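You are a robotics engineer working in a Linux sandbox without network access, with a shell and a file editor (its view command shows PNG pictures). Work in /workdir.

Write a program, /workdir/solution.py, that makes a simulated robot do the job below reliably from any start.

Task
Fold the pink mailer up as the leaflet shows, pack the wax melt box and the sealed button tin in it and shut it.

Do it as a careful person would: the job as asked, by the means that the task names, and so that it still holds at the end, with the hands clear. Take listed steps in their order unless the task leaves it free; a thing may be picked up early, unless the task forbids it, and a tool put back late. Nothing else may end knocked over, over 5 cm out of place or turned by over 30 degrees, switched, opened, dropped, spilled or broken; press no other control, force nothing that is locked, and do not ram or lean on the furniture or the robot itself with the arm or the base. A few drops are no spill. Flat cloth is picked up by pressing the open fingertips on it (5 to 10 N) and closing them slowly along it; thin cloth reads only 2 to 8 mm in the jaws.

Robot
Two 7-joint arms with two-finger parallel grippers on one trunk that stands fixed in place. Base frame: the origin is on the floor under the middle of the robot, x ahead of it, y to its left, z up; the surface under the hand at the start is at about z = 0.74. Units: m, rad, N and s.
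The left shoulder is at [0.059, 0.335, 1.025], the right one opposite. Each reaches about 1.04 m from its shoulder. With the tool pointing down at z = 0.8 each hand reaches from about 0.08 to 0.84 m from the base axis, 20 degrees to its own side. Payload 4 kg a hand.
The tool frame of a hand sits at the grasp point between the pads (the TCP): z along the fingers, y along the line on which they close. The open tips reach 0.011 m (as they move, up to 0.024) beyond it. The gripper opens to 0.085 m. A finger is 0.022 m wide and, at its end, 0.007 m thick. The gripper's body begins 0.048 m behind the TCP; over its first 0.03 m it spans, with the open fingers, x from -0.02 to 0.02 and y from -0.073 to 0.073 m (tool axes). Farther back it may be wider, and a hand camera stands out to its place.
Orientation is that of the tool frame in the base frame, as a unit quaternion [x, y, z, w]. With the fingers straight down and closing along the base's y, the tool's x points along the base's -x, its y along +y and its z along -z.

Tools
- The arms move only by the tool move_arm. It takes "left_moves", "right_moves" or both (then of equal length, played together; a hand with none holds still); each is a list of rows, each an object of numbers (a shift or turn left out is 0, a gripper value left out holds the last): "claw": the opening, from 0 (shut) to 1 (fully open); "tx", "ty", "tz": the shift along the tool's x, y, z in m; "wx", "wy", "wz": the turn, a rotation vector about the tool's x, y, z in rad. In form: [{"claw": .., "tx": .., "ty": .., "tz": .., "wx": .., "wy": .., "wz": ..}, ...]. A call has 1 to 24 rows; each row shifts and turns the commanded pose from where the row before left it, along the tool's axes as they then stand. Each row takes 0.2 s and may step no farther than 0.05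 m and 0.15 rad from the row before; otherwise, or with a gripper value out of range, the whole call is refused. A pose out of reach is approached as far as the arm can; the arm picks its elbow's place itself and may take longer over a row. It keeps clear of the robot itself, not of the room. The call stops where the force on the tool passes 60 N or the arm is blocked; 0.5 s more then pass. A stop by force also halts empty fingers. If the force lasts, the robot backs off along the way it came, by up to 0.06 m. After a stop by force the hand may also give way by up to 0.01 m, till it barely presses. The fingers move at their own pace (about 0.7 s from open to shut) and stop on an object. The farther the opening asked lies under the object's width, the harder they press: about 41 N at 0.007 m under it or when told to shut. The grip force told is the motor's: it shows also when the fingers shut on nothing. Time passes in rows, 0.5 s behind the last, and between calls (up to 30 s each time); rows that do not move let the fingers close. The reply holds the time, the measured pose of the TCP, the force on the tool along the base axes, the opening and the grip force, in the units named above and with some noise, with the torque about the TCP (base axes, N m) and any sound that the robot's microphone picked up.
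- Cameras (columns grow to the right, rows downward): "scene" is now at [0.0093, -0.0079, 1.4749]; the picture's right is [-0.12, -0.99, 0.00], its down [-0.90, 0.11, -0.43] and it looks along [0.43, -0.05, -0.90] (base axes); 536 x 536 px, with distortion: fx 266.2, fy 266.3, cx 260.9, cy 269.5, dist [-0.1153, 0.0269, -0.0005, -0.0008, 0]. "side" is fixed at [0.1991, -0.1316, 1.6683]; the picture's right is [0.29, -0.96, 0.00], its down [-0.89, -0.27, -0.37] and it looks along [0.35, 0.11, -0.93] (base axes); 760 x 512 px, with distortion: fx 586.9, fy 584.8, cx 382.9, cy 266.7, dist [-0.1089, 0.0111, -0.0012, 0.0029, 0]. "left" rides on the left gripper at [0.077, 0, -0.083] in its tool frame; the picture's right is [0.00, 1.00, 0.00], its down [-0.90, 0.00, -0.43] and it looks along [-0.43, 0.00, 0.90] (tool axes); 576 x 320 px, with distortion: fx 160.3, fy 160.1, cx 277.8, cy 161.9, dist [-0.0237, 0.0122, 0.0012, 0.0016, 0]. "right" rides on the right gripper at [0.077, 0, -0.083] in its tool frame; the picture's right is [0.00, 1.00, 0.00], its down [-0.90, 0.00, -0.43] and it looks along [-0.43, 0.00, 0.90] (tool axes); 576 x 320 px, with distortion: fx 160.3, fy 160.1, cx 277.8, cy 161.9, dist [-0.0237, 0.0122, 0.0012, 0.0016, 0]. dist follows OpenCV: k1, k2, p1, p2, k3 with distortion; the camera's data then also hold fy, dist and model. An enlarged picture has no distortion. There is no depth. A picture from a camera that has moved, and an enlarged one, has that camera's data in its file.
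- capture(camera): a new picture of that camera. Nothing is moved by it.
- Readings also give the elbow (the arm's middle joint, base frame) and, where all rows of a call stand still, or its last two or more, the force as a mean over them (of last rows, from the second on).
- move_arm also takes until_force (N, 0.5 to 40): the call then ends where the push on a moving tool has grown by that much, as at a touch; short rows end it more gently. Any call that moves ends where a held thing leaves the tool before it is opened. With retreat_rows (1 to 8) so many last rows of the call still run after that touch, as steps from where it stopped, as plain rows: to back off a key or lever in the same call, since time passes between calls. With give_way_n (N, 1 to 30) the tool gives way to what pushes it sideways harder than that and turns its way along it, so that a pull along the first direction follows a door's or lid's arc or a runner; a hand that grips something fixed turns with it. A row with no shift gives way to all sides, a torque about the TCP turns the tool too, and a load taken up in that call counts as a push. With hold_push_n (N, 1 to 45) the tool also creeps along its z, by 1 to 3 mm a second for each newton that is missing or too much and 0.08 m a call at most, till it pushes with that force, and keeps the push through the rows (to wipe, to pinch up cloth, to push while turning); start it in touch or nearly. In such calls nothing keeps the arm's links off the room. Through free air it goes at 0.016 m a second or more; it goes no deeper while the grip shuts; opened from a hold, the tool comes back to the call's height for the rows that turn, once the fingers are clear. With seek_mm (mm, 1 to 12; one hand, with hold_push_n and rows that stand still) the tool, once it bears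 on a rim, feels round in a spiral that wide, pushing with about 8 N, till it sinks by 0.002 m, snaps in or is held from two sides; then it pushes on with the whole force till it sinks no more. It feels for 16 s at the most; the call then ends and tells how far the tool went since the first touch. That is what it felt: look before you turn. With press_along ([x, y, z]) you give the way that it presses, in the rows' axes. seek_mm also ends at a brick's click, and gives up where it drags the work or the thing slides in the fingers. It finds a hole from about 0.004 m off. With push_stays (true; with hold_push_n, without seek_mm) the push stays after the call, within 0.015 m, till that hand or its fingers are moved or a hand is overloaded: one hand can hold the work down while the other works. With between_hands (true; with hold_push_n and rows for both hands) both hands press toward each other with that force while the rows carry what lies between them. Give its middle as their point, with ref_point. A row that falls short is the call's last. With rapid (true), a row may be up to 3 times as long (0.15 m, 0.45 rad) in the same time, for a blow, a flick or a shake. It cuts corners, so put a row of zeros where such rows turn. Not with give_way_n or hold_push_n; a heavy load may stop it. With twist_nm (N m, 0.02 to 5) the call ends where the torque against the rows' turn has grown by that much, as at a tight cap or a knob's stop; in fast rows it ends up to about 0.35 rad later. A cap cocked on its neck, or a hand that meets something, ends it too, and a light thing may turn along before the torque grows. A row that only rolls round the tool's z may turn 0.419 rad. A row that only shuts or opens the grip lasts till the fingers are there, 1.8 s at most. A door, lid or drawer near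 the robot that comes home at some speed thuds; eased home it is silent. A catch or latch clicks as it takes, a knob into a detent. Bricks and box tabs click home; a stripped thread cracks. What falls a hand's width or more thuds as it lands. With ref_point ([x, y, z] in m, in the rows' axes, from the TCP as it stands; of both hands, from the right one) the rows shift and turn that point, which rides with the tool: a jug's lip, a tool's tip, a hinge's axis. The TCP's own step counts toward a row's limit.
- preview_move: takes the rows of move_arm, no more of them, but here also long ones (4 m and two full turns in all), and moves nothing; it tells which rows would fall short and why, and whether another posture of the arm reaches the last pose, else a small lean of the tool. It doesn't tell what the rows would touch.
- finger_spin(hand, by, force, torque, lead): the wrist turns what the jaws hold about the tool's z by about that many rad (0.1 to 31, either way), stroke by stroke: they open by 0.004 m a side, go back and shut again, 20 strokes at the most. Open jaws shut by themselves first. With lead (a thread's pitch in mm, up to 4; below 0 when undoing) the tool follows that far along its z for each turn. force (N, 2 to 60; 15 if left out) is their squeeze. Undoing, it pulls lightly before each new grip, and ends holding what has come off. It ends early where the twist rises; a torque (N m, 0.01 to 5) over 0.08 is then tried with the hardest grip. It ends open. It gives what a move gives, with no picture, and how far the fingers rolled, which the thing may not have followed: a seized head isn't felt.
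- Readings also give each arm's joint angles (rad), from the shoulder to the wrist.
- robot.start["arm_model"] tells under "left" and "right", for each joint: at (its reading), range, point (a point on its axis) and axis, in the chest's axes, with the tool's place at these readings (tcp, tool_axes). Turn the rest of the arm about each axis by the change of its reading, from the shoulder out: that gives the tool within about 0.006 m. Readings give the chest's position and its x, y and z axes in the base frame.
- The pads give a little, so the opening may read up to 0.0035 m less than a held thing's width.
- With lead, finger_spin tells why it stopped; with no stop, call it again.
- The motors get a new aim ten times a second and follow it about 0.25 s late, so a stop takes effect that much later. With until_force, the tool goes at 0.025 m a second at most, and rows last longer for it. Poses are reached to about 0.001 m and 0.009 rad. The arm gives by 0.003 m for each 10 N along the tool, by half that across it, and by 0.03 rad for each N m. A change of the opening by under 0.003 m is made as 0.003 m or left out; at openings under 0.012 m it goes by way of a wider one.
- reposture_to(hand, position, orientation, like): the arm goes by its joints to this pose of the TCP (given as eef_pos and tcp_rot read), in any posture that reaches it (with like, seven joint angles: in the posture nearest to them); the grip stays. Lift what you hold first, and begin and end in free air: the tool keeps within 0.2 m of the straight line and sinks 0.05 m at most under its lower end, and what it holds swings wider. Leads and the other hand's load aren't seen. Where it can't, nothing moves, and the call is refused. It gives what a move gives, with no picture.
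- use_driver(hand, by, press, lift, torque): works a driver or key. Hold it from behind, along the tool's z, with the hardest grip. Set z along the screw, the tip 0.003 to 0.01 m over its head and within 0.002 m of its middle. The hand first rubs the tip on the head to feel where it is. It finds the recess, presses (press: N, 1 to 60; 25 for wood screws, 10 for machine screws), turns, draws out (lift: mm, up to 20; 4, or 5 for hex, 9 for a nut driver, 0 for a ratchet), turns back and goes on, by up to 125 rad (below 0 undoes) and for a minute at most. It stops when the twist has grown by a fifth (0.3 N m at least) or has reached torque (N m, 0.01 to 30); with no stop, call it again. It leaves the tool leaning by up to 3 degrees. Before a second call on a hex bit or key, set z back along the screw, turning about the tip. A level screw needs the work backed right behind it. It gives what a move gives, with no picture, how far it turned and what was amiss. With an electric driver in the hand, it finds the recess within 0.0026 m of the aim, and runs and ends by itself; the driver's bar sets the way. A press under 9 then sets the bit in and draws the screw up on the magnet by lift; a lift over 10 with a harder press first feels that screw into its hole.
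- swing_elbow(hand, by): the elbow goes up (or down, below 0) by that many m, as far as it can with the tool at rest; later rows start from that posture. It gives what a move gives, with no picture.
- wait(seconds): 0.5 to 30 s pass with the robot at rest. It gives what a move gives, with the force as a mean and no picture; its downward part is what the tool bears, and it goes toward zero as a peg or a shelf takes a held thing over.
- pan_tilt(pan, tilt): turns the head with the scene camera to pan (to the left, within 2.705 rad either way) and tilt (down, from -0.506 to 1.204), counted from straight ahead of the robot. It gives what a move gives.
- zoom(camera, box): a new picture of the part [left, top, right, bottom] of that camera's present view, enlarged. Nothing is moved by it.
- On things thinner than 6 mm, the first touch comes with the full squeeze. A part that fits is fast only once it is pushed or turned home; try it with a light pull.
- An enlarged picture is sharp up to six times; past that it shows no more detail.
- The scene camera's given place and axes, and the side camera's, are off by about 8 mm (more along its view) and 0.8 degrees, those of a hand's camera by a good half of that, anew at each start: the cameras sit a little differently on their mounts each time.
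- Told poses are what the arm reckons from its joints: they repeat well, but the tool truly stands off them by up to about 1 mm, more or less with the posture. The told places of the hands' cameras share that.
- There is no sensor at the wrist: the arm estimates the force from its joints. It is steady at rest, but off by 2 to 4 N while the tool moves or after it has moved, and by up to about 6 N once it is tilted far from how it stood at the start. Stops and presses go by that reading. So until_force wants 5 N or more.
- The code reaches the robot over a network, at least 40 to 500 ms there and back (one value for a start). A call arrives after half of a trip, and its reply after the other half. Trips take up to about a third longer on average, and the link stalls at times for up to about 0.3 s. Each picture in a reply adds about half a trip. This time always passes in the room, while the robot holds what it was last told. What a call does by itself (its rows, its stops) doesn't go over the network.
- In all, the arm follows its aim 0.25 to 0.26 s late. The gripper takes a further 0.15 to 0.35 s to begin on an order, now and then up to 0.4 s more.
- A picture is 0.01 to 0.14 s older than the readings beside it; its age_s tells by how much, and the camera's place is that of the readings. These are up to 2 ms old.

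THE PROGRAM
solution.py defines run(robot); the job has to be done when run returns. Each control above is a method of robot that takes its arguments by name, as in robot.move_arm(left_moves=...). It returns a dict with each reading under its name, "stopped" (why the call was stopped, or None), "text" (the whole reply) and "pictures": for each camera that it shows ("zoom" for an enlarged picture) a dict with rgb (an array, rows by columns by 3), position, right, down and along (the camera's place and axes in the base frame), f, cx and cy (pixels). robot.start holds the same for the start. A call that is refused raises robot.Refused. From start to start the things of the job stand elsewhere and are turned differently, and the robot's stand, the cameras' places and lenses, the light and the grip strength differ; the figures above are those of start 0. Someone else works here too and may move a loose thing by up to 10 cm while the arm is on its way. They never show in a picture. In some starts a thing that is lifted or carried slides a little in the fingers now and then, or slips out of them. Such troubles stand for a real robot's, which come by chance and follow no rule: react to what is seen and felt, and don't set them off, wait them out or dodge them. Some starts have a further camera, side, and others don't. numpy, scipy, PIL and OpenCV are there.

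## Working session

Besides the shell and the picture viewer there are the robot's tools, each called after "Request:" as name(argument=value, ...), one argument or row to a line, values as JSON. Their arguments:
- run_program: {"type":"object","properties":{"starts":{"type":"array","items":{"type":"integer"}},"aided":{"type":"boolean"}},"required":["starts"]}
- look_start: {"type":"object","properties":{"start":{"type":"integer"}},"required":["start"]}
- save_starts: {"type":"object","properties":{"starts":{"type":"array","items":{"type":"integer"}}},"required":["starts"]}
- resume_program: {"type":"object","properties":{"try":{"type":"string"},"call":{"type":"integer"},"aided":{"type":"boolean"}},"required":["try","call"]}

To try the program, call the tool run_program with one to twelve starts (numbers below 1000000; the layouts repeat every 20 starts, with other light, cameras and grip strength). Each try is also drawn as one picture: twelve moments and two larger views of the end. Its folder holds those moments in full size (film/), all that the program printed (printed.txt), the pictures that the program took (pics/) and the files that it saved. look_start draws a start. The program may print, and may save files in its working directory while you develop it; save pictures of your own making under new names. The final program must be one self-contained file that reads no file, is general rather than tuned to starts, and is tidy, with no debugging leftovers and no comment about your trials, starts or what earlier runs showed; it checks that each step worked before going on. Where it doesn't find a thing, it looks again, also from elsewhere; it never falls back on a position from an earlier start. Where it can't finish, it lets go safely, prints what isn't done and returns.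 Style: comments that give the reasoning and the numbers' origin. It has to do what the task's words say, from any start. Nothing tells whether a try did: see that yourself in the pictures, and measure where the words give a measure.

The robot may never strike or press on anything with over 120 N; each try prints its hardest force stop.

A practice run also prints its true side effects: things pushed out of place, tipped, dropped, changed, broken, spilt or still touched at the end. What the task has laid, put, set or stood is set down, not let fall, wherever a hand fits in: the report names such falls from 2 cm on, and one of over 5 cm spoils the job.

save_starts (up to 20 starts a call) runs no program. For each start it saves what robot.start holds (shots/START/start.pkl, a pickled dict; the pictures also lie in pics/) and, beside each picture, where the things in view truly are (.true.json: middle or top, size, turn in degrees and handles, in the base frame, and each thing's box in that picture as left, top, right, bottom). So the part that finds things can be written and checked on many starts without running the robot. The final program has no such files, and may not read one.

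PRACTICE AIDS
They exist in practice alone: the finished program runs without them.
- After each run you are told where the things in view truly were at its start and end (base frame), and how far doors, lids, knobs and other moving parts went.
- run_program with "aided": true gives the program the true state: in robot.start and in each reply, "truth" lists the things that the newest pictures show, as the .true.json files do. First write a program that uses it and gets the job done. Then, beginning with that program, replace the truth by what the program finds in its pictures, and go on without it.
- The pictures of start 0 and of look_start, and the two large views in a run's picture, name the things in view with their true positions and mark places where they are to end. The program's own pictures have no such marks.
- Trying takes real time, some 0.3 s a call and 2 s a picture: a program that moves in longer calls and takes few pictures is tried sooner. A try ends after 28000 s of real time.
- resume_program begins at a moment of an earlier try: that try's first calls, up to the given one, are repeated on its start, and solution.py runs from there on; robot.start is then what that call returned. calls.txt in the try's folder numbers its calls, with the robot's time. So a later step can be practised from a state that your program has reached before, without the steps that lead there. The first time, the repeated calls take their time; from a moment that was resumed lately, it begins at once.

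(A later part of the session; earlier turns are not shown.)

```bash
cd /workdir && sed -n '505,566p;768,893p;1230,1305p;1432,1491p' solution.py
```

```text
    return *unpack(x), int((np.abs(misses(x)) < 1.5).sum())


class Item:
    """A thing to be packed: its measured size, and the part of it that shows its colour."""
    HEIGHT = 17

    def __init__(self, name, colour, width, length):
        self.name, self.colour, self.width, self.length, self.place = name, colour, width, length, None
        self.is_round = width == length
        if self.is_round:  # the tin's label, 41 mm across, on its top
            self.corners = np.array([(20.5 * cos(a), 20.5 * sin(a), self.HEIGHT) for a in range(0, 360, 10)])
        else:
            self.corners = np.array([(x * length / 2, y * width / 2, z)
                                     for x in (-1, 1) for y in (-1, 1) for z in (0, self.HEIGHT)])

    def footprint(self, place):
        if self.is_round:
            return np.array([place[:2] + self.width / 2 * np.array([cos(a), sin(a)]) for a in range(0, 360, 30)])
        rim = along_outline(np.array([(-1, -1), (1, -1), (1, 1), (-1, 1)]) * (self.length / 2, self.width / 2), 9)[0]
        return apply(frame(place), at_height(rim, 0))[:, :2]

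    def find(self, view, centre, reach, floor=0):
        """Its place (x, y, yaw) in the base frame within reach of the centre, or None."""
        cell = max(1, reach / 300)
        steps = np.arange(-reach, reach, cell)
        grid = np.stack(np.meshgrid(steps + centre[0], steps + centre[1]), -1)
        top = TABLE + floor + self.HEIGHT
        # The picture is laid out on the plane of the item's top, where sizes are true.
        pixels = view.project(np.dstack([grid, np.full(grid.shape[:2], top)]))
        coloured, pale = (np.uint8(sample(view.colours[colour], pixels) > .5) for colour in (self.colour, 'pale'))
        masks = [cv2.morphologyEx(coloured, cv2.MORPH_CLOSE, disc(int(9 / cell)))]
        if not self.is_round:
            # From afar the thin frame round the wax box's white label is lost, so the label is taken in, too.
            labelled = coloured | pale & (cv2.distanceTransform(1 - coloured, cv2.DIST_L2, 3) < 45 / cell)
            masks.append(cv2.morphologyEx(cv2.morphologyEx(labelled, cv2.MORPH_CLOSE, disc(int(4 / cell))),
                                          cv2.MORPH_OPEN, disc(int(4 / cell))))
        directions = np.array([(cos(a), sin(a)) for a in range(0, 360, 15)])

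        def extents(x):
            corners = apply(frame(x[:3]), self.corners + (0, 0, floor))
            rays = corners - view.origin
            seen = view.origin[:2] + rays[:, :2] * (top - view.origin[2]) / rays[:, 2:]
            return (seen @ directions.T).max(0) + x[3]  # x[3]: blur makes the patch larger or smaller all round

        # A patch counts as the item if its outline fits the item's to within a pixel and 1.5 mm.
        best, least = None, 1
        contours = [contour for mask in masks
                    for contour in cv2.findContours(mask, cv2.RETR_EXTERNAL, cv2.CHAIN_APPROX_SIMPLE)[0]]
        for contour in contours:
            hull = cv2.convexHull(grid[contour[:, 0, 1], contour[:, 0, 0]].astype(np.float32))[:, 0]
            if cv2.contourArea(hull) < .3 * self.width * self.length:
                continue
            middle, (first, second), yaw = cv2.minAreaRect(hull)
            found = (hull @ directions.T).max(0)
            guess = [*middle, yaw + 90 * (first < second), 0]
            fit = least_squares(lambda x: np.r_[extents(x) - found, 1.5 * x[3]], guess)
            pixel = np.linalg.norm(view.origin - (*middle, top)) / view.focal[0]
            misfit = np.sqrt(np.mean(fit.fun ** 2)) / (1.5 + pixel)
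            if misfit < least:
                best, least = fit.x[:3], misfit
        return best
                return place_of(frame(search_mailer(view, place, {}, 20, 8)[0]))
        raise Failed('no flat pink blank is to be seen')

    def find_items(self, *items):
        """Look over the whole table for the items; returns the head camera's view of it."""
        self.retire(*HAND)
        view = self.scene_view([95, 105, 435, 385])
        for item in items:
            place = item.find(view, (560, 0), 540)
            # Failing that, the hands' cameras look: first where it last was, then all round and into the box.
            spots = [(LEFT, 260, 100), (RIGHT, 260, 100), (RIGHT, 0, 0), (LEFT, 280, -70), (RIGHT, 280, -70)]
            if item.place is not None:
                x, y, _ = apply(inv(frame(BENCH)), (*item.place[:2], TABLE))
                spots.sort(key=lambda spot: np.hypot(spot[0] * spot[1] - x, spot[2] - y))
            while place is None and spots:
                place = self.look_closer(item, *spots.pop(0))
            if place is None:
                raise Failed(f'the {item.name} is nowhere to be seen')
            item.place = place
        return view

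    def look_closer(self, item, side, x, y):
        """Look for an item with that hand's camera from above a spot."""
        anchor = self.place if 'back' in self.folds else BENCH
        self.arms.go({side: [self.in_room(mirror(tips(point, down(-110)), side), anchor)
                             for point in ([260, -30, 200], [x, y, 150])]}, grip={side: 70})
        place = item.find(self.hand_view(side), apply(frame(anchor), (side * x, y + 30, 0)), 260)
        self.arms.go({side: self.in_room(mirror(tips([260, -30, 200], down(-110)), side), anchor)})
        self.retire(*HAND)
        return place

    # ---- carrying the items

    def grasps(self, item, side, place):
        """The azimuths, in the mailer's frame, with which that hand can take the item at that place, best first."""
        # The wrist's range, for the right hand in the base frame, turns with the arm about its shoulder.
        bearing = np.degrees(np.arctan2(side * place[1] + 335, place[0] - 59))
        last = 162 + bearing
        if item.is_round:
            azimuths = np.arange(last - 12, last - 200, -30)
        else:
            azimuths = wrap(side * place[2], last - 180, 180) - np.array([0, 180])
        return list(side * azimuths[azimuths > last - 250] - self.place[2])

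    def free_grasp(self, item, side, box_place=None):
        """An azimuth with which the hand comes down on the item clear of the raised mailer; None if there is none."""
        raised = panel_points(self.folds)
        raised = apply(frame(self.place if box_place is None else box_place), raised[raised[:, 2] > 20])
        for azimuth in self.grasps(item, side, item.place):
            x, y, _ = apply(inv(frame((*item.place[:2], azimuth + self.place[2]))), raised).T
            # The hand seen from above, with 10 mm to spare: body and open jaws, and its camera.
            if not np.any((np.abs(x) < 55) & (np.abs(y) < 85) | (x > 0) & (x < 108) & (np.abs(y) < 58)):
                return azimuth
        return None

    def round_the_lid(self, side, point, azimuth, z, opening):
        """Poses that lead from beside the mailer to a point near it, round its lid and wings."""
        if 'back' not in self.folds:
            return [tips([*point[:2], z], down(azimuth), opening)]
        wide = side * max(side * point[0], 255)
        return [tips([side * 255, -10, z], down(-90), opening), tips([wide, point[1], z], down(azimuth), opening),
                tips([*point[:2], z], down(azimuth), opening)]

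    def pick(self, item, side):
        """Take an item off the table; returns the azimuth of the grasp."""
        def over(z):
            return tips([*self.local(item.place)[0, :2], z], down(azimuth), item.width)

        def still_there():
            seen = item.find(self.hand_view(side), item.place, 170)
            if seen is None:
                return True  # glare can hide it from this camera; the touch and the jaws' opening will tell
            moved, item.place = gap(seen[None], item.place[None]), seen
            return moved < 12

        azimuth = self.free_grasp(item, side)
        if azimuth is None:
            raise Failed(f'the {item.name} lies too near the mailer')
        self.arms.go({side: self.round_the_lid(side, self.local(item.place)[0], azimuth, 130, item.width)},
                     grip={side: item.width + 30})
        for z in (45, None):
            if not still_there():
                raise Failed(f'the {item.name} has been moved')
            if not item.is_round:
                azimuth += wrap(item.place[2] - self.place[2] - azimuth, -90, 180)
            self.arms.go({side: over(z or 28)})
        # Deep, for a sure hold, yet above the card, should the item lie beside the blank.
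        if self.arms.go({side: over(GRASP_HEIGHT)}, touch=12):
            raise Failed(f'the fingers came down on something at the {item.name}')
        self.arms.grip(side, item.width - 5)  # about 15 N: firm, and no harm to a carton
        if abs(self.arms.opening(side) - item.width + .5) > 2.5:
            raise Failed(f'the fingers did not close on the {item.name}')
        self.carried = side
        return azimuth

    def set_down(self, side, item, point, azimuth, floor=0):
        """Lower the carried item until it stands, and let go."""
        def over(z):
            return tips([*point[:2], floor + GRASP_HEIGHT + z], down(azimuth), item.width)

        self.arms.go({side: over(18)}, carrying=True)
        self.arms.go({side: over(.3)}, touch=8, carrying=True)  # it may have slid down in the fingers
        self.arms.grip(side, item.width + 7)
        self.carried = None

    def park(self, item, swept):
        """Set an item aside, clear of the points that the work will sweep over."""
        other = self.tin if item is self.wax else self.wax
        side = RIGHT if item.place[1] < 0 else LEFT
        azimuth = self.pick(item, side)
        x, y = (grid.ravel() for grid in np.meshgrid(np.arange(300, 700, 10), -side * np.arange(100, 400, 10)))
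        spots = np.c_[x, y]
        room = np.min([np.linalg.norm(spots[:, None] - swept[:, :2], axis=2).min(1) - item.length / 2 - 30,
                       np.linalg.norm(spots - other.place[:2], axis=1) - 130, self.room.clearance(spots) - 75,
                       x - self.room.front - 60, y - self.room.right - 40], axis=0)
        # Best beside the lid, where a hand can later fetch it past the raised box.
        spot = spots[(20 * np.maximum(0, -room) + np.linalg.norm(spots - (600, -side * 260), axis=1)).argmin()]
        start, goal = self.local([item.place[:2], spot])
        turned = 150 * side - self.place[2]
        self.arms.go({side: [tips([*start[:2], CARRY_HEIGHT], down(azimuth), item.width),
                             tips([*goal[:2], CARRY_HEIGHT], down(turned), item.width)]}, carrying=True)
        self.set_down(side, item, goal, turned)
        self.arms.back_out(side, 130)
        item.place = np.r_[spot, 0]

    # ---- laying the blank out

    # ---- packing

    def in_box(self, place):
        """Whether a place is at least 10 mm inside the walls."""
        return np.all(np.abs(self.local(place)[0, :2]) < (76, 42))

    def pack(self, item, x):
        """Put an item on the box's floor at x."""
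        self.let_go()
        self.find_items(item)
        self.measure()
        side = RIGHT if self.local(item.place)[0, 0] > 0 else LEFT
        if not self.in_box(item.place):
            self.make_way(item, side)
            self.bring(item, side, x)
        self.look_in(item, side)
        # The tin, with the open fingers round it, needs the floor from x = -19 on.
        if item is self.wax and self.local(item.footprint(item.place))[:, 0].max() > -19:
            self.push_aside(item, side)
            self.look_in(item, side)
        self.move(side, READY)

    def make_way(self, item, side):
        """If the raised lid is in the way of the hand, slide the box off over the table where it lay flat."""
        if self.free_grasp(item, side) is not None:
            return
        goals = [self.bench + (dx, side * dy, 0) for dy in range(0, 131, 10) for dx in (0, -20, -40)]
        clear = (goal for goal in goals if self.free_grasp(item, side, goal + (6, -6 * side, 0)) is not None)
        self.hold(side)
        self.slide(next(clear, goals[-1]))
        self.let_go()
        self.measure()

    def bring(self, item, side, x):
        """Carry an item from the table into the box."""
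        def over(x, y, z):
            return tips([x, y, z], down(-90), item.width)

        azimuth = self.pick(item, side)
        way = self.round_the_lid(side, self.local(item.place)[0], azimuth, CARRY_HEIGHT, item.width)[::-1]
        # Low all the way, and over the wall with only 10 mm to spare, so that a slip is no long fall.
        way += [over(side * 180, -10, CARRY_HEIGHT), over(side * 150, -10, WALL + 18), over(x, -6, WALL + 18),
                over(x, 0, 55)]
        self.arms.go({side: way}, carrying=True)
        self.set_down(side, item, (x, 0), -90, CARD)
        self.arms.go({side: over(x, 0, 60)})

    def look_in(self, item, side):
        """Check that the item lies in the box, and note where."""
        self.move(side, tips([0, 5, 115], down(-90)), 70)
        self.measure([side])
        place = item.find(self.hand_view(side), self.place, 130, CARD)
        if place is None:
            self.move(side, READY)
            self.find_items(item)
        else:
            item.place = place
        if not self.in_box(item.place):
            raise Failed(f'the {item.name} is not in the box')

    def push_aside(self, item, side):
        """The open hand is too wide to set an item by a wall; closed fingers push it over to make room for the next."""
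        x, y, _ = self.local(item.place)[0]

        def finger(x, z):
            return tips([x, np.clip(y, -15, 15), z], down(-90))

        behind = min(50, self.local(item.footprint(item.place))[:, 0].max() + 14)
        self.arms.go({side: finger(behind, 100)}, grip={side: 0}, dwell=4)
        self.arms.go({side: finger(behind, 30)})
        if not self.arms.go({side: finger(behind, 12)}, touch=8):
            self.arms.go({side: [finger(-18, 12), finger(-8, 12)]}, step=10)
        self.arms.back_out(side, 70)

    # ---- shutting
    # ---- the order of things, and what happens when a step fails

    def steps(self):
        """In the leaflet's order."""
        return [('find the mailer and the items', self.survey),
                ('lay the blank out', self.lay_out),
                ('fold the front wall', self.front_wall),
                ('fold the back wall', self.back_wall),
                ('fold the right ears', lambda: self.ears(RIGHT)),
                ('fold the left ears', lambda: self.ears(LEFT)),
                ('lock the left wall', lambda: self.side_wall(LEFT)),
                ('lock the right wall', lambda: self.side_wall(RIGHT)),
                ('pack the wax melt box', lambda: self.pack(self.wax, -20)),
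                ('pack the button tin', lambda: self.pack(self.tin, 19)),
                ('crease the flap', self.flap),
                ('fold the wings', self.wings),
                ('shut the lid', self.shut)]

    def withdraw(self):
        """Set down what is carried, open the jaws, and back both hands out the way their fingers point."""
        arms = self.arms
        for side in HAND:
            arms.command[side] = arms.measured(side)
        if self.carried:
            arms.go({self.carried: shift(z=-arms.aim(self.carried)[2, 3]) @ arms.aim(self.carried)}, touch=8)
        for side in sorted(HAND, key=lambda side: side == self.holder):
            arms.grip(side, min(85, arms.opening(side) + 20))
            if arms.aim(side)[2, 3] < 240:
                with suppress(OutOfReach):
                    arms.back_out(side, 70)
                with suppress(OutOfReach):
                    arms.go({side: shift(z=max(0, 240 - arms.aim(side)[2, 3])) @ arms.aim(side)})
        self.holder = self.carried = None
        self.retire(*HAND)

    def attempt(self, title, step):
        """Try a step up to six times; each begins by looking at how things stand."""
        for _ in range(6):
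            try:
                step()
                return True
            except (Failed, self.robot.Refused) as trouble:
                print(f'{title}: {trouble}')
                if isinstance(trouble, Slipped):
                    self.carried = None
            try:
                self.withdraw()
            except (Failed, self.robot.Refused) as trouble:
                print(f'backing off: {trouble}')
        return False


def run(robot):
    job = Job(robot)
    steps = job.steps()
    for index, (title, step) in enumerate(steps):
        if not job.attempt(title, step):
            print('Not done:', ', '.join(title for title, _ in steps[index:]))
            return
    print('The mailer is folded, packed and shut.')
```

```bash
cd /workdir && sed -n '1,28p;605,768p;893,1005p' solution.py
```

```text
"""Fold the pink mailer, pack the wax melt box and the button tin in it, and shut it.

Lengths are in mm and angles in degrees. Poses are 4 x 4 matrices. Most are given in the mailer's
frame: the origin is on the table under the middle of its floor, x runs to the right, y toward
the lid, z up. A hand is named by its side, +1 or -1; the arms are mirror images, so a move is
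written for the right hand and mirrored for the left.

A model of the blank, panels hinged on creases, is fitted to the pictures to tell where the mailer
is and how far each crease is folded. Waypoints are the model's dimensions plus room for the fingers.
"""
from contextlib import suppress

import cv2
import numpy as np
from scipy.optimize import least_squares
from scipy.spatial.transform import Rotation

RIGHT, LEFT = 1, -1
HAND = {RIGHT: 'right', LEFT: 'left'}
TABLE = 740.0  # height of the table top, from the robot's description
inv = np.linalg.inv


class Failed(Exception):
    """A step did not have the effect that it should have had."""


# ---------------------------------------------------------------- geometry
        return place + (*shifts[(20 * lacking + np.hypot(shifts[:, 0], 2 * shifts[:, 1])).argmin()], 0)


# ---------------------------------------------------------------- the job

BENCH = np.array([455., 0, -90])  # where both arms keep clear of their joints' ends at every fold
CENTROID = np.array([0, 60., 0])  # of the flat blank
READY = tips([250, -40, 150], down(-90))  # beside the mailer, clear of its raised lid and wings
AWAY = tips([380, -70, 270], down(-120))  # from BENCH: out of the head camera's way
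# Joint angles at AWAY, from the arm's model. An elbow that starts high swings inward, and winds the arm up, when
# the hand comes near the robot; one that starts far out sinks to the table when the hand is turned level.
ELBOW_HIGH = [-1.25, .45, -1.53, 1.8, .45, 1.36, 2.23]
ELBOW_HALF = [-1.19, .73, -1.81, 1.8, .7, 1.56, 1.9]
ELBOW_OUT = [-1.0, 1.05, -2.1, 1.8, .9, 1.88, 1.56]
# The holding hand pinches the front wall beside its thumb notch and leans out of the other's way.
HOLD = pose([30, FRONT, 52], down(0, 25))
GRASP_HEIGHT = 4.5  # of the tips, when they take an item
CARRY_HEIGHT = 36  # of the tips: the item just clears the other item and the rack
EDGEWISE = down(90, 90)  # fingers level, from the right, to pinch a panel of the flat blank by its faces


def lid_frame(lid, flap=0):
    """Carries a point of the flat lid, or flap, to where it stands with the back wall upright."""
    return panel_frames({'back': 90, 'lid': lid, 'flap': flap})['flap']


def between(start, end, share):
    """The frame part way between two places, turning about the blank's centroid."""
    first, last = (np.r_[apply(frame(place), CENTROID)[:2], place[2]] for place in (start, end))
    return frame(first + share * (last - first)) @ shift(*-CENTROID)


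def place_of(matrix):
    return np.array([*matrix[:2, 3], wrap(np.degrees(np.arctan2(matrix[1, 0], matrix[0, 0])), -270)])


def gap(points, others):
    return np.linalg.norm(points[:, None, :2] - others[None, :, :2], axis=2).min()


class Job:
    def __init__(self, robot):
        self.robot, self.arms = robot, Arms(robot)
        self.errors = {camera: np.zeros(6) for camera in ('scene', 'left', 'right')}
        self.wax, self.tin = Item('wax melt box', 'purple', 36, 78), Item('button tin', 'teal', 48, 48)
        self.folds, self.room, self.bench = {}, None, BENCH
        self.holder = None  # the hand that pinches the front wall
        self.carried = None  # the hand that carries an item
        self.clicks_before = {}  # the count of clicks when a side wall was first tried
        self.set_place(BENCH)

    def set_place(self, place):
        self.place = np.array(place, float)
        self.arms.frame = frame(place)

    def local(self, points):
        """Points on the table, from the base frame into the mailer's."""
        return apply(inv(self.arms.frame), at_height(np.atleast_2d(points)[:, :2], TABLE))

    def in_room(self, matrix, place=BENCH):
        """A pose laid out for a mailer at that place, wherever the mailer is now."""
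        return inv(self.arms.frame) @ frame(place) @ matrix

    def move(self, side, path, grip=None, **options):
        """Move one hand along a path written for the right hand."""
        path = [mirror(matrix, side) for matrix in (path if isinstance(path, list) else [path])]
        return self.arms.go({side: path}, grip=None if grip is None else {side: grip}, **options)

    def retire(self, *sides, elbow=ELBOW_HALF):
        """Take hands aside and give their arms a known posture, as the arms drift from it along every path."""
        aside = {side: frame(BENCH) @ mirror(AWAY, side) for side in sides}
        paths = {side: inv(self.arms.frame) @ pose(target[:3, 3], self.arms.command[side][:3, :3])
                 for side, target in aside.items() if np.abs(target - self.arms.command[side]).max() > 5}
        if paths:
            with suppress(OutOfReach):
                self.arms.go(paths)
        for side, target in aside.items():
            self.arms.reposture(side, target, elbow)

    # ---- looking

    def scene_view(self, box=None):
        """An enlarged part of the head camera's picture; by default the part round the mailer."""
        if box is None:
            corners = apply(self.arms.frame, [(x, y, 0) for x in (-280, 280) for y in (-160, 330)])
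            pixels = self.whole_scene.project(corners)
            box = np.clip([*pixels.min(0), *pixels.max(0)], 0, self.whole_scene.red.shape[0])
        reading = self.robot.zoom(camera='scene', box=[int(value) for value in box])
        return View(reading['pictures']['zoom'], self.errors['scene'], self.arms.limbs())

    def hand_view(self, side):
        picture = self.robot.capture(camera=HAND[side])['pictures'][HAND[side]]
        return View(picture, self.errors[HAND[side]], self.arms.limbs())

    def measure(self, hands=(), **ranges):
        """Measure the mailer's place and the creases named, each within its range. True if it has been moved."""
        views = [self.scene_view()] + [self.hand_view(side) for side in hands]
        start = self.place
        if not self.holder:
            # Anyone may have pushed it by up to 100 mm since the last look. The first crease is tried at several
            # angles, or one that is not as expected would pass for such a push.
            guesses = [self.folds] + [{**self.folds, name: angle} for name, limits in list(ranges.items())[:1]
                                      for angle in np.linspace(*limits, 5)]
            found = [(search_mailer(views[0], start, folds, 120, 32)[0], folds) for folds in guesses]
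            moved = max(found, key=lambda model: views[0].agreement(*model))
            if views[0].agreement(*moved) > max(views[0].agreement(start, folds) for folds in guesses) + 1500:
                start = moved[0]
        for _ in range(min(2, len(ranges))):
            for name, (low, high) in ranges.items():
                self.folds[name] = scan_fold(views, start, self.folds, name, np.arange(low, high + 1, 4.))
        place, self.folds, support = fit_mailer(views, start, self.folds, list(ranges))
        if support < 40:  # edge points lie 5 mm apart
            raise Failed('the mailer is not to be seen where it was')
        self.folds.update({name: np.clip(self.folds[name], *limits) for name, limits in ranges.items()})
        distance = gap(place[None], self.place[None]) + 3 * abs(wrap(place[2] - self.place[2]))
        self.set_place(place)
        return distance > 15

    def survey(self):
        """Find the blank, calibrate the cameras on it, find the items and map the table."""
        for side in HAND:
            self.arms.reposture(side, frame(BENCH) @ mirror(AWAY, side), ELBOW_HALF)
        for error in self.errors.values():
            error[:] = 0
        self.robot.pan_tilt(pan=0, tilt=1.1)
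        self.whole_scene = View(self.robot.capture(camera='scene')['pictures']['scene'], self.errors['scene'])
        self.set_place(self.find_blank())
        # The cameras sit a few mm off their given places. One blank seen from all round tells how far.
        views = [self.scene_view()]
        over_blank = (*apply(self.arms.frame, CENTROID)[:2] - (60, 0), -90)
        for side in HAND:
            for point, azimuth in (([170, 20, 150], -90), ([-50, 20, 170], 180), ([120, 110, 130], 90)):
                view_pose = self.in_room(mirror(tips(point, down(azimuth)), side), over_blank)
                self.arms.go({side: view_pose}, grip={side: 0}, dwell=2)
                views.append(self.hand_view(side))
            self.retire(*HAND)
        views.append(self.scene_view())
        place = fit_mailer(views[:1], self.place, {})[0]
        for _ in range(2):
            place, _, support = fit_mailer(views[:-1], place, {}, errors=list(self.errors.values()))
        # The last picture tells whether it has lain still. In full view, it gives some 300 edge points.
        last_place, _, last_support = fit_mailer(views[-1:], place, {})
        if support < 500 or last_support < 120 or np.abs(last_place - place).max() > 3:
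            raise Failed('the pictures of the blank do not agree')
        self.set_place(place)
        view = self.find_items(self.wax, self.tin)
        self.room = Room(view, np.vstack([apply(self.arms.frame, panel_points({}))[:, :2],
                                          *(item.footprint(item.place) for item in (self.wax, self.tin))]))
        # Folded, the mailer and the hands behind it take the room of this strip.
        self.bench = self.room.nearest_free(BENCH, at_height([(x, 205) for x in range(-120, 121, 20)]
                                                             + [(x, 0) for x in (-235, 235)], 0))

    def find_blank(self):
        """Look for the flat blank with the head camera and, failing that, with each hand's from high above."""
        for side in (None, *HAND):
            view = self.whole_scene
            if side:
                self.arms.go({side: self.in_room(mirror(tips([40, -20, 330], down(-90)), side))}, grip={side: 0})
                view = self.hand_view(side)
                self.retire(side)
            # Points half way in on their panels stay on the card, although the camera is not yet calibrated.
            place, score = search_mailer(view, BENCH, {}, 260, 180, inset=.5)
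            if score > .6:  # four fifths of them lie on card
                return place_of(frame(search_mailer(view, place, {}, 20, 8)[0]))
    # ---- laying the blank out

    def route(self):
        """Places along which the flat blank can slide to where it is folded: lid away, as near the bench as may be."""
        points = panel_points({}, 25)
        margin = 155  # the finger that lifts the front wall stands on the table before it
        goal = self.room.nearest_free(BENCH - (15, 0, 0), points, margin)
        # Nearer to the robot, the left arm needs the blank a little to the right to bend its elbow enough.
        goal = self.room.nearest_free(goal - (0, .3 * max(0, BENCH[0] - 15 - goal[0]), 0), points, margin)
        shares = span(0, 1, 1 / max(1, abs(goal[2] - self.place[2]) / 8, gap(goal[None], self.place[None]) / 25))
        straight = [place_of(between(self.place, goal, share)) for share in shares[:-1]]
        return [self.room.nearest_free(place, points) for place in straight] + [goal]

    def lay_out(self):
        """Clear the items out of the way and slide the blank square in front of the robot."""
        self.find_items(self.wax, self.tin)
        self.measure()
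        # The fingers will come in low over the table, under the side strips and behind the back ears.
        side_lanes = [(x, y, 0) for x in range(-280, 281, 20) for y in (-45, 0, 45)]
        ear_lane = apply(frame(self.bench), [(x, 103, 0) for x in range(-180, 181, 10)])
        for _ in range(12):  # the wrists follow a turn of about 50 degrees, so it may take several drags
            route = self.route()
            swept = np.vstack([ear_lane] + [apply(frame(place), panel_points({}, 20)) for place in route]
                              + [apply(between(route[-1], self.bench, share), side_lanes) for share in (0, .5, 1)])
            in_the_way = [item for item in (self.wax, self.tin) if gap(item.footprint(item.place), swept) < 16]
            if in_the_way:
                self.retire(*HAND)
                self.park(in_the_way[0], swept)
                self.find_items(self.wax, self.tin)
            elif np.all(np.abs(route[-1] - self.place) < (9, 12, 3)):
                return
            else:
                self.drag([place for place in route if abs(place[2] - self.place[2]) <= 48])
        raise Failed('the blank does not follow the fingers')

    def drag(self, route):
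        """Slide the blank along the places with a fingertip of each hand pressed on it."""
        start, half_way = self.place, place_of(between(self.place, route[-1], .5))
        spots = panel_points({}, 12, .55)
        nearest = np.minimum(*(apply(frame(place), spots)[:, 0] for place in (start, route[-1])))
        # Card that is pressed down close to the table's right edge catches on the table that stands beside it.
        on_table = (nearest > self.room.front + 30) & (apply(frame(route[-1]), spots)[:, 1] > self.room.right + 90)
        x, y, _ = apply(frame(half_way), spots).T
        # Far apart and on a line through the centroid, the two fingers steer it best.
        away = np.abs(x - apply(frame(half_way), CENTROID)[0])
        spot = {side: spots[(-side * y - .4 * away + 1000 * on_table).argmax()] for side in HAND}

        def finger(side, z):
            return tips([*spot[side][:2], z], down(180 - 45 * side - half_way[2]))

        self.arms.go({side: [finger(side, 150), finger(side, 60)] for side in HAND}, grip={side: 0 for side in HAND})
        if not self.measure():
            self.arms.go({side: finger(side, 9) for side in HAND})
            self.arms.go({side: finger(side, -1) for side in HAND}, step=5)  # the arms give: about 7 N each
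            motions = [self.in_room(np.eye(4), place) for place in route]
            self.arms.go({side: [motion @ finger(side, -1) for motion in motions] for side in HAND}, step=12, turn=5)
            self.set_place(route[-1])
        self.arms.go({side: shift(z=140) @ self.arms.aim(side) for side in HAND})
        self.measure()

    # ---- holding the mailer by its front wall

    def check_pinch(self, side, what):
        if not 1.5 < self.arms.opening(side) < 7:  # a load pries the jaws open by up to 3 mm
            raise Failed(f'the {HAND[side]} hand does not hold the {what}')

    def hold(self, side):
        """Have that hand pinch the front wall and keep it upright."""
        if self.holder == side:
            return self.check_pinch(side, 'front wall')
        self.retire(side)
        if self.holder:
            self.move(side, [pose([150, FRONT, 170], down(0, 40)), HOLD @ shift(z=-60), HOLD], 50)
            self.arms.grip(side, 0)
            self.check_pinch(side, 'front wall')
            self.let_go()
            self.holder = side
            return None
        for _ in range(3):
            # A wall that has sprung back is taken as it leans, then set upright.
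            leaning = about(rot(x=.7 * (90 - self.folds['front'])), [0, FRONT, MID]) @ HOLD
            self.move(side, leaning @ shift(z=-90), 50)
            if not self.measure([side]):
                break
        self.move(side, [leaning @ shift(z=-45), leaning])
        self.arms.grip(side, 0)
        self.holder = side
        self.check_pinch(side, 'front wall')
        self.move(side, HOLD)
        self.folds['front'] = 90
        return None

    def let_go(self):
        """Release the front wall."""
        if self.holder:
            side, self.holder = self.holder, None
            self.arms.grip(side, 50)
            self.arms.back_out(side, 60)
            self.move(side, pose([170, FRONT, 180], down(0, 30)))
            self.retire(side)

    def begin(self, side, elbow=ELBOW_HALF):
        """Free that hand for a fold while the other holds the mailer."""
        self.hold(-side)
        self.retire(side, elbow=elbow)

    def slide(self, goal):
        """Slide the held mailer over the table."""
        self.arms.go({self.holder: self.in_room(mirror(HOLD, self.holder), goal)}, step=20, turn=4)
        self.set_place(goal)

    # ---- folding
    # Creases spring back by almost half of the angle that they were bent to, so each is bent well beyond its place.
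```

```bash
cd /workdir && sed -n '1005,1230p;1305,1432p' solution.py; ls src; cat dev/mk.py
```

```text
    # Creases spring back by almost half of the angle that they were bent to, so each is bent well beyond its place.

    def front_wall(self):
        """The left hand holds the floor down; a right fingertip lifts the wall's edge and bends it over."""
        x, spread = 30, rot(x=-20) @ down(90)

        def rim(angle, inward=0):
            return np.array([x, FRONT - (WALL - inward) * cos(angle), MID + (WALL - inward) * sin(angle)])

        def on_edge(angle, inward, dz=0):
            return tips(rim(angle, inward) + (0, -6.5, dz - 2.2), down(180))

        def under_rim(angle):
            return tips(rim(angle), down(-90), offset=(-11, 0, -14))

        def on_face(angle, radius=53):
            point = [x, FRONT - radius * cos(angle) - MID * sin(angle), MID + radius * sin(angle) - MID * cos(angle)]
            return tips(point, rot(x=np.interp(angle, [90, 140], [0, 15])) @ down(-90), offset=(-11, 0, 0))

        def on_floor(z, y=12):
            return tips([-10, y, z], spread, 85)

        self.retire(*HAND, elbow=ELBOW_OUT)
        self.arms.go({LEFT: [tips([-10, 12, 200], down(0), 85), on_floor(100)],
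                      RIGHT: shift(100, -30) @ on_edge(0, -6, 200)}, grip={LEFT: 85, RIGHT: 0})
        if self.measure([LEFT, RIGHT], front=(0, 88)):
            raise Failed('the blank has been moved')
        flat = self.folds['front'] < 25
        self.move(RIGHT, on_edge(0, -6, 50))
        self.arms.go({LEFT: on_floor(9)})
        # The arms give by 1 mm for 1.9 N: this presses with some 35 N, and the second move trims it to that.
        self.arms.go({LEFT: shift(-2) @ on_floor(-16, 5)}, step=6)
        self.arms.go({LEFT: shift(*.55 * (self.arms.force(LEFT) - (0, 4, 35))) @ self.arms.aim(LEFT)}, step=8)
        for push in (12, 14, 16, 18) if flat else ():
            # Pushed end on with some 12 N, the card's edge sticks to the finger and rides up with it.
            self.move(RIGHT, on_edge(0, -6, 10))
            self.move(RIGHT, on_edge(0, -6, -1.5), step=6)
            idle = self.arms.force(RIGHT)[1]
            self.move(RIGHT, on_edge(0, 7, -1), step=4)
            inward = 7 + np.clip(.6 * (push + self.arms.force(RIGHT)[1] - idle), 0, 8)
            self.move(RIGHT, [on_edge(0, inward, -1)] * 3 + [on_edge(angle, inward) for angle in span(0, 60, 3)])
            if idle - self.arms.force(RIGHT)[1] > 5:  # the wall still bears on the finger
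                break
            self.move(RIGHT, on_edge(0, -6, 50))
        # The wall has sprung back to about 30 degrees: now the finger fits under it and can bend it over.
        self.move(RIGHT, [tips([x, -128, 52], down(180)), tips([x, -128, 52], down(-90)),
                          tips([x, -128, 22], down(-90)), under_rim(35)])
        self.move(RIGHT, [under_rim(angle) for angle in span(35, 80, 15)])
        self.move(RIGHT, [on_face(angle) for angle in (90, *span(90, 140, 8))], step=10, dwell=8)
        self.move(RIGHT, [on_face(100), shift(0, -50, 20) @ on_face(90), shift(100, -50, 150) @ on_face(90)], step=25)
        self.arms.go({LEFT: [on_floor(9), on_floor(120)]}, step=20)
        self.folds['front'] = 76
        self.move(RIGHT, READY)
        self.measure([LEFT], front=(0, 100))
        if self.folds['front'] < 50:
            raise Failed('the front wall has not stayed up')

    def back_wall(self):
        """Tip the blank by its front wall until the right hand can pinch the lid, and swing the lid over."""
        if 'lid' in self.folds:
            self.take_up_again()
        self.begin(RIGHT, ELBOW_HIGH)
        begin = self.folds.get('back', 0)
        self.folds.setdefault('lid', 0)

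        def carried(angle):
            # Once the lid has risen clear of the leaflet, the hands take the mailer on to the bench.
            tip = about(rot(y=-np.interp(angle, [0, 48], [18, 0])), [-110, 0, 0])
            share = np.interp(angle, [max(48, begin), max(96, begin + 30)], [0, 1])
            return inv(self.arms.frame) @ between(self.place, self.bench, share) @ tip

        def holder(angle):
            # The front wall is rolled out of the lid's way toward the end.
            return about(rot(x=np.interp(angle, [0, 48, 90, 150], [8, 0, 0, 25])), [0, FRONT, MID]) @ mirror(HOLD, LEFT)

        def on_lid(angle, lid):
            return panel_frames({'back': angle, 'lid': lid})['lid'] @ pose([104, 172, MID], EDGEWISE)

        grasp = carried(begin) @ on_lid(begin, self.folds['lid'])
        self.move(RIGHT, [tips([250, 50, 220], down(180)), tips([250, 130, 200], down(90, 30)),
                          grasp @ shift(z=-75)], 50)
        self.arms.go({LEFT: carried(begin) @ holder(begin)}, turn=4)
        self.move(RIGHT, grasp, step=20)
        self.arms.grip(RIGHT, 0)
        self.check_pinch(RIGHT, 'lid')
        # The lid is bent back on the way, so that it passes over the front wall and later stays open.
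        angles = span(begin, 150, 8)
        lids = np.interp(angles, [max(56, begin), 150], [self.folds['lid'], -50])
        self.arms.go({LEFT: [carried(angle) @ holder(angle) for angle in angles],
                      RIGHT: [carried(angle) @ on_lid(angle, lid) for angle, lid in zip(angles, lids)]}, step=20)
        self.set_place(self.bench)
        # These are the angles that the creases spring back to; the table has bent the ears outward.
        self.folds.update({'back': 86, 'lid': -27, 'left back ear': -36, 'right back ear': -36})
        self.check_pinch(RIGHT, 'lid')
        for depth in (8, 14, 20):  # press the crease on, with 25 to 40 N
            self.move(RIGHT, shift(0, -.3 * depth, -.95 * depth) @ on_lid(150, -50), step=4)
            if self.arms.force(RIGHT)[2] > 40:
                break
        self.arms.wait(10)  # a crease that is held takes a little more set
        self.move(RIGHT, on_lid(150, -50))
        self.arms.grip(RIGHT, 25)
        shares = span(0, 1, 1 / 6)
        self.arms.go({LEFT: [holder(150 - 60 * share) for share in shares],
                      RIGHT: [on_lid(150 - 56 * share, -50 + 25 * share) for share in shares]})
        self.arms.grip(RIGHT, 55)
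        self.arms.back_out(RIGHT, 80)
        self.inspect_side(RIGHT, back=(0, 110))
        if self.folds['back'] < 72:
            raise Failed('the back wall has not stayed up')

    def take_up_again(self):
        """See how far a failed try has raised the back wall, and get hold of the front wall.

        Under about 35 degrees, the lid's weight rocks the mailer backward, so a fingertip holds it flat meanwhile.
        """
        self.measure(back=(0, 110))
        self.inspect_side(RIGHT, back=(0, 110))
        self.move(RIGHT, [tips([135, 0, z], down(180, 40)) for z in (40, 0)], step=10)
        self.measure([RIGHT], back=(0, 110), lid=(-42, 10), front=(40, 95))
        self.hold(LEFT)
        self.arms.back_out(RIGHT, 130)

    def inspect_side(self, side, **ranges):
        """Measure from above that side of the box, where its walls and ears show against the table."""
        if self.holder:
            self.check_pinch(self.holder, 'front wall')
        self.move(side, [tips([230, 20, 120], down(180, 40)), tips([160, 0, 75], down(180, 40))], 0)
        self.measure([side], **ranges)

    def ears(self, side):
        """Sweep both ears of one side in with the closed fingertips, almost flat onto their walls.

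        That leaves them at about 87 degrees. At under 80 their lower edges jam the side wall as it rises.
        """
        self.begin(side)
        back, front = (f'{HAND[side]} {end} ear' for end in ('back', 'front'))

        def at(x, y, z=15, yaw=0):
            return tips([x, y, z], rot(z=yaw) @ down(-90, 50))

        self.move(side, at(204, 50, 90), 0)
        if self.folds.get(back, 0) < 55:
            self.move(side, [at(204, 103, 90), at(174, 103, 25), at(112, 103)])
            self.move(side, [at(116, 82), at(124, 64), at(126, 52)], step=12)
        self.move(side, [at(116, 36), at(104, 24), at(92, 21, yaw=-10), at(74, 24, yaw=-15), at(50, 36, yaw=-15)],
                  step=12, dwell=2)
        self.move(side, [at(79, 15, yaw=-10), at(124, 10, 20)])
        if self.folds.get(front, 0) < 55:
            self.move(side, [at(174, 0, 30), at(174, -76, 25), at(126, -76)])
            self.move(side, at(126, -52), step=12)
        self.move(side, [at(116, -36), at(104, -24), at(95, -21.6), at(70, -23, yaw=6), at(51, -33, yaw=12)],
                  step=12, dwell=2)
        self.move(side, [at(75, -20, yaw=5), at(124, -15, 20), at(194, 0, 75)])
        self.folds.update({back: 87, front: 87})
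        self.inspect_side(side, back=(60, 110), **{back: (-40, 120), front: (-40, 120)})
        if min(self.folds[back], self.folds[front]) < 55:
            raise Failed('an ear has not stayed in')

    def nudge(self, side):
        """Hold the back wall upright for a while: a side wall does not lock while it leans out by over 10 degrees."""
        def at(x, y, z=36):
            return tips([x, y, z], down(180, 75))

        self.move(side, [at(190, 95, 72), at(70, 95)], 0)
        self.move(side, at(70, 61), step=10)
        self.arms.wait(30)
        self.move(side, [at(70, 85), at(190, 85, 72)])

    def side_wall(self, side):
        """Lift a side strip, roll it over the ears between the jaws and press its tabs into the floor."""
        outer, top, inner = (f'{HAND[side]} {part}' for part in ('outer', 'top', 'inner'))
        locked = self.clicks_before.setdefault(side, self.arms.clicks) + 2  # each tab clicks once, in whichever try
        if self.folds.get(outer, 90) < 25:
            self.ears(side)  # a wall that was tried and did not rise has been jammed by an ear
        self.begin(side)
        if side == LEFT:
            self.nudge(side)

        def tipped(angle):
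            return mirror(about(rot(y=-angle), [-100, 0, 0]) @ mirror(HOLD, LEFT), side)

        def finger(point, opening=0, edge=0):  # the upper finger's pad, or its outer edge, at a point
            return mirror(tips(point, down(-90, 55), opening, (0, opening / 2 + edge, 0)), side)

        def under_strip(angle, radius):
            # Lifted near its end, the strip bends at all three creases in these proportions.
            frames = panel_frames({'right outer': angle, 'right top': .34 * angle, 'right inner': .26 * angle})
            return apply(frames['right inner'], (165 + radius, 0, 0))

        def jaws(lean, z, opening=44, x=95.5):  # the outer finger's pad at x
            return tips([x, 0, z], down(-90, lean), opening, (0, -opening / 2, 0))

        # The holding hand tips the mailer, so that the fingers get under the strip.
        self.arms.go({side: finger([280, 0, 60])}, grip={side: 0})
        self.arms.go({side: finger([260, 0, 28]), -side: tipped(14)})
        self.arms.go({side: finger([198, 0, 24])})
        lift = [finger(under_strip(angle, 42), edge=6.2) for angle in range(24, 65, 8)]
        self.arms.go({side: [finger([200, 0, 38])] + lift, -side: [tipped(7), tipped(0)]}, step=20)
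        # The jaws open and roll upright astride the wall, which curls the strip over into the box.
        self.arms.go({side: finger(under_strip(64, 36), 44, 6.2)}, grip={side: 44}, dwell=3)
        self.move(side, [jaws(55, 54, x=108), jaws(50, 54)], step=10)
        self.move(side, [jaws(35, 52), jaws(20, 48)], step=10, turn=5)
        self.move(side, [jaws(5, 40), jaws(0, 31)], step=10, turn=5)
        self.move(side, jaws(0, 30, 36), 36, dwell=2)
        for _ in range(4):
            # The tabs scrape over the floor and wedge there unless the strip can rise by 2.5 mm. With the hand
            # leaning inward on the wall's top edge, the inner finger rises by that much as it closes.
            for lean, opening in ((-14, 36), (-14, 29), (-14, 23), (-14, 17), (-7, 12)):
                self.move(side, jaws(lean, 30, opening, 94.7 - 36 * sin(lean)), opening, dwell=2)
            self.move(side, jaws(0, 30, 9.4, 94.7), 7, dwell=3)  # three layers of card are 9.4 mm thick
            self.move(side, jaws(0, 14, 9.4, 94.7), step=3)
            self.move(side, jaws(0, 21, 9.4, 94.7), step=6)
            if self.arms.clicks >= locked:
                break
            self.arms.grip(side, 24)
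        self.arms.grip(side, 30)
        self.arms.back_out(side, 65)
        # A press of about 25 N on the wall's top seats the tabs fully.
        self.move(side, tips([90, 0, 80], down(-90)), 0, dwell=4)
        self.move(side, [tips([90, 0, z], down(-90)) for z in (53, 53, 72)], step=5)
        self.arms.back_out(side, 45)
        self.folds.update({outer: 90, top: 90, inner: 90, f'{HAND[side]} front ear': 90, f'{HAND[side]} back ear': 90})
        self.inspect_side(side, back=(70, 110), **{outer: (2, 94)})
        if self.folds[outer] < 78 or self.arms.clicks < locked:
            raise Failed(f'the {HAND[side]} wall has not locked')

    # ---- shutting

    def lead_flap(self, *stations):
        """Pinch the tuck flap from the side and lead it along the stations, each the lid's angle and its own."""
        hand = EDGEWISE if sum(stations[0]) < 85 else down(-90, 90)  # the wrist does not roll far enough for both

        def pinch(angles):
            return lid_frame(*angles) @ pose([74, 248, MID], hand)

        approach = [shift(x) @ pinch(stations[0]) for x in (130, 70, 0)]
        self.move(RIGHT, [tips([230, 20, 120], down(180, 40))] + approach, 54)
        self.arms.grip(RIGHT, 0)
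        for start, way in zip(stations, np.diff(stations, axis=0)):
            self.check_pinch(RIGHT, 'flap')
            shares = span(0, 1, 8 / np.abs(way).max())
            self.move(RIGHT, [pinch(start + share * way) for share in shares], step=20, dwell=2)
        self.arms.grip(RIGHT, 30)
        self.arms.back_out(RIGHT, 110)
        self.folds['lid'], self.folds['flap'] = stations[-1]

    def open_lid(self):
        """Make sure that the lid leans back, and bend it back by its flap if it has come forward."""
        self.inspect_side(RIGHT, lid=(-42, 64))
        if self.folds['lid'] > 0:
            self.lead_flap(*((lid, self.folds.get('flap', 0)) for lid in (self.folds['lid'], -50, -15)))
            self.inspect_side(RIGHT, lid=(-42, 64))
        if self.folds['lid'] > 10:  # once it has been almost shut, it stays back by only 5 to 10 degrees
            raise Failed('the lid has not stayed open')

    def flap(self):
        """Crease the tuck flap. That it is still in the jaws at 110 degrees shows that it has been bent."""
        self.begin(RIGHT, ELBOW_HIGH)
        self.slide(self.bench)
        self.open_lid()
        # Its angle can't be seen against the leaflet's pink drawings. The open jaws find it up to 30 degrees
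        # off, so any further try aims half way between flat and the 58 degrees that it springs back to.
        start, self.folds['flap'] = self.folds.get('flap', 0), 29
        self.lead_flap(*((self.folds['lid'], flap) for flap in (start, 110, 58)))

    def wings(self):
        """Fold both wings, so that they go down inside the side walls with the lid."""
        if self.folds['lid'] > 0:  # a wing that did not fold has taken the lid forward with it
            self.begin(RIGHT, ELBOW_HIGH)
            self.open_lid()
        self.wing(RIGHT)
        self.wing(LEFT)

    def wing(self, side):
        """Fold a wing onto the lid between the jaws; it springs back to about a right angle."""
        self.begin(side, ELBOW_HIGH)
        name, lid = f'{HAND[side]} wing', lid_frame(self.folds['lid'])

        def jaws(x, y, before, opening=42):  # the front pad that far before the lid, the wrist well above the table
            return lid @ tips([x, y, MID + before], rot(z=15) @ EDGEWISE, opening, (0, -opening / 2, 0))

        # The push has to be far from the wing's crease and near the lid's, or it is the lid that gives way.
        self.move(side, [jaws(190, 170, -30), jaws(128, 156, -30)], 42)
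        self.move(side, [jaws(128, 156, 5), jaws(121, 156, 24), jaws(107, 160, 37), jaws(85, 168, 39),
                         jaws(50, 175, 37)], step=12)
        self.move(side, jaws(48, 175, 5.5, 7), 7, dwell=4)
        self.move(side, jaws(48, 175, 40, 55), 55, dwell=2)
        self.move(side, jaws(190, 175, 40, 55))
        self.folds[name] = 94
        self.inspect_side(side, lid=(-42, 30), **{name: (0, 100)})
        if self.folds[name] < 65 or self.folds['lid'] > 0:
            raise Failed(f'the {name} has not stayed folded')

    def shut(self):
        """The left hand holds the box down by a wall; the right curls the flap in behind the front wall and presses."""
        if not self.holder and self.is_shut():
            return
        self.retire(LEFT, elbow=ELBOW_HIGH)

        def on_wall(z, x=90.5):  # 4 mm over the wall's top, and so level that the wing passes the tips by 5 mm
            return tips([x, 0, z], down(180, 84), 70, (-11, 0, 0))

        def on_card(lid, flap, radius):
            return apply(lid_frame(lid, flap), [15, FLAP + radius, 0])

        def on_flap(lid, flap, radius, tilt=0):  # the finger nearer the robot on the flap's outer face
            return tips(on_card(lid, flap, radius), rot(x=tilt) @ down(180, 20), 48, (-11, -24, 0))

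        def astride(lid, flap, radius):  # and the other finger, 48 mm away, on the lid
            corner = MID * np.tan(np.radians(flap / 2))
            arm = radius + corner
            behind = np.sqrt(48 ** 2 - (arm * sin(flap)) ** 2) - arm * cos(flap) - corner
            _, y, z = on_card(lid, 0, -behind) - on_card(lid, flap, radius)
            return on_flap(lid, flap, radius, np.degrees(np.arctan2(z, y)))

        def on_lid(lid, behind, tilt=0, dz=0):  # the far finger on the lid, the near one before the flap
            return tips(on_card(lid, 0, -behind) + (0, 0, dz), rot(x=tilt) @ down(180, 20), 48, (-11, 24, 0))

        self.move(LEFT, [on_wall(140, 190), on_wall(90), on_wall(74)], 70)
        self.move(LEFT, on_wall(52), step=5)  # 15 mm under the wall's top: about 30 N
        self.let_go()
        if 0 < self.folds['lid'] < 64:
            # The flap only curls while the lid springs back against the far finger.
            self.retire(RIGHT, elbow=ELBOW_HIGH)
            self.open_lid()
        self.retire(RIGHT, elbow=ELBOW_OUT)
        lid = self.folds['lid']
        curl = ([on_flap(lid, 40, 30)] + [on_flap(*values) for values in np.linspace((lid, 60, 30), (34, 72, 33), 12)]
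                + [astride(*values) for values in np.linspace((38, 74, 34), (47, 122, 37), 10)])
        # At 68 degrees the flap's end is 18 mm down behind the front wall. The lid must not rise again from there,
        # so the jaws stay as they are, and the hand slides forward off the flap while it presses on.
        tuck = [astride(angle, 122, 37) for angle in span(47, 68, 3)]
        close = [on_lid(*values) for values in ((72, 47, 12), (76, 41, 6), (81, 35, 2), (86, 31), (90, 30))]
        path = curl + tuck + close if lid < 64 else close
        self.move(RIGHT, [shift(*way) @ path[0] for way in ((160, -100, 50), (160, 0, 40), (0, 10, 30))], 48)
        self.move(RIGHT, path)
        self.move(RIGHT, on_lid(90, 30, dz=-8), step=4)  # about 10 N
        self.move(RIGHT, [on_lid(90, 30, dz=10), on_lid(90, 30, dz=100)], step=15)
        self.move(LEFT, [on_wall(92), on_wall(172, 190)])
        self.arms.wait(3)
        if not self.is_shut():
            raise Failed('the lid has not stayed shut')

    def is_shut(self):
        """Look at the lid from both sides, from where one that stands ajar shows against the table."""
        self.retire(*HAND)
        self.arms.go({side: mirror(tips([190, 70, 150], down(-90, 50)), side) for side in HAND},
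                     grip={side: 0 for side in HAND})
        self.folds.update(lid=90, flap=64)
        self.measure(list(HAND), lid=(-42, 90), flap=(40, 90))
        self.retire(*HAND)
        return self.folds['lid'] > 84 and self.folds['flap'] > 72  # a flap left outside would stand off the wall

    # ---- the order of things, and what happens when a step fails
a_geo.py
b_arms.py
c_vis.py
d_job.py
"""mk.py final | [trust=1] [last=N | n=STEPS] [state=RUN:STEP,RUN:STEP] [watch=A[,B]] [once=1]"""
import sys,glob
o=dict(a.split('=') if '=' in a else (a,1) for a in sys.argv[1:])
s=''.join(open(f).read() for f in sorted(glob.glob('/workdir/src/*.py')))
if 'final' not in o:
    st={}
    for x in filter(None,o.get('state','').split(',')):
        run,i=x.split(':'); d='/workdir/runs/'+(run.replace('_','_start') if 'start' not in run else run)
        l=[l for l in open(d+'/log.txt') if l.startswith(i+' ') or l.startswith('end')][0]; print(d,l.strip())
        st[float(l.split()[-1][:-1])]=open(f'{d}/state_{i}.txt').read()
    assert len(st)==len(list(filter(None,o.get('state','').split(','))))
    s+=open('/workdir/dev/dbg.py').read().replace('__TRUST__',o.get('trust','0')).replace('__STATE__',repr(st)).replace('__LAST__',o.get('last','None')).replace('__N__',o.get('n','None')).replace('__WATCH__','['+o.get('watch','')+']').replace('__TRIES__',o.get('once','0'))
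if 'hook' in o: s+=open('/workdir/dev/'+o['hook']+'.py').read()
open('/workdir/solution.py','w').write(s); compile(s,'s','exec')
```

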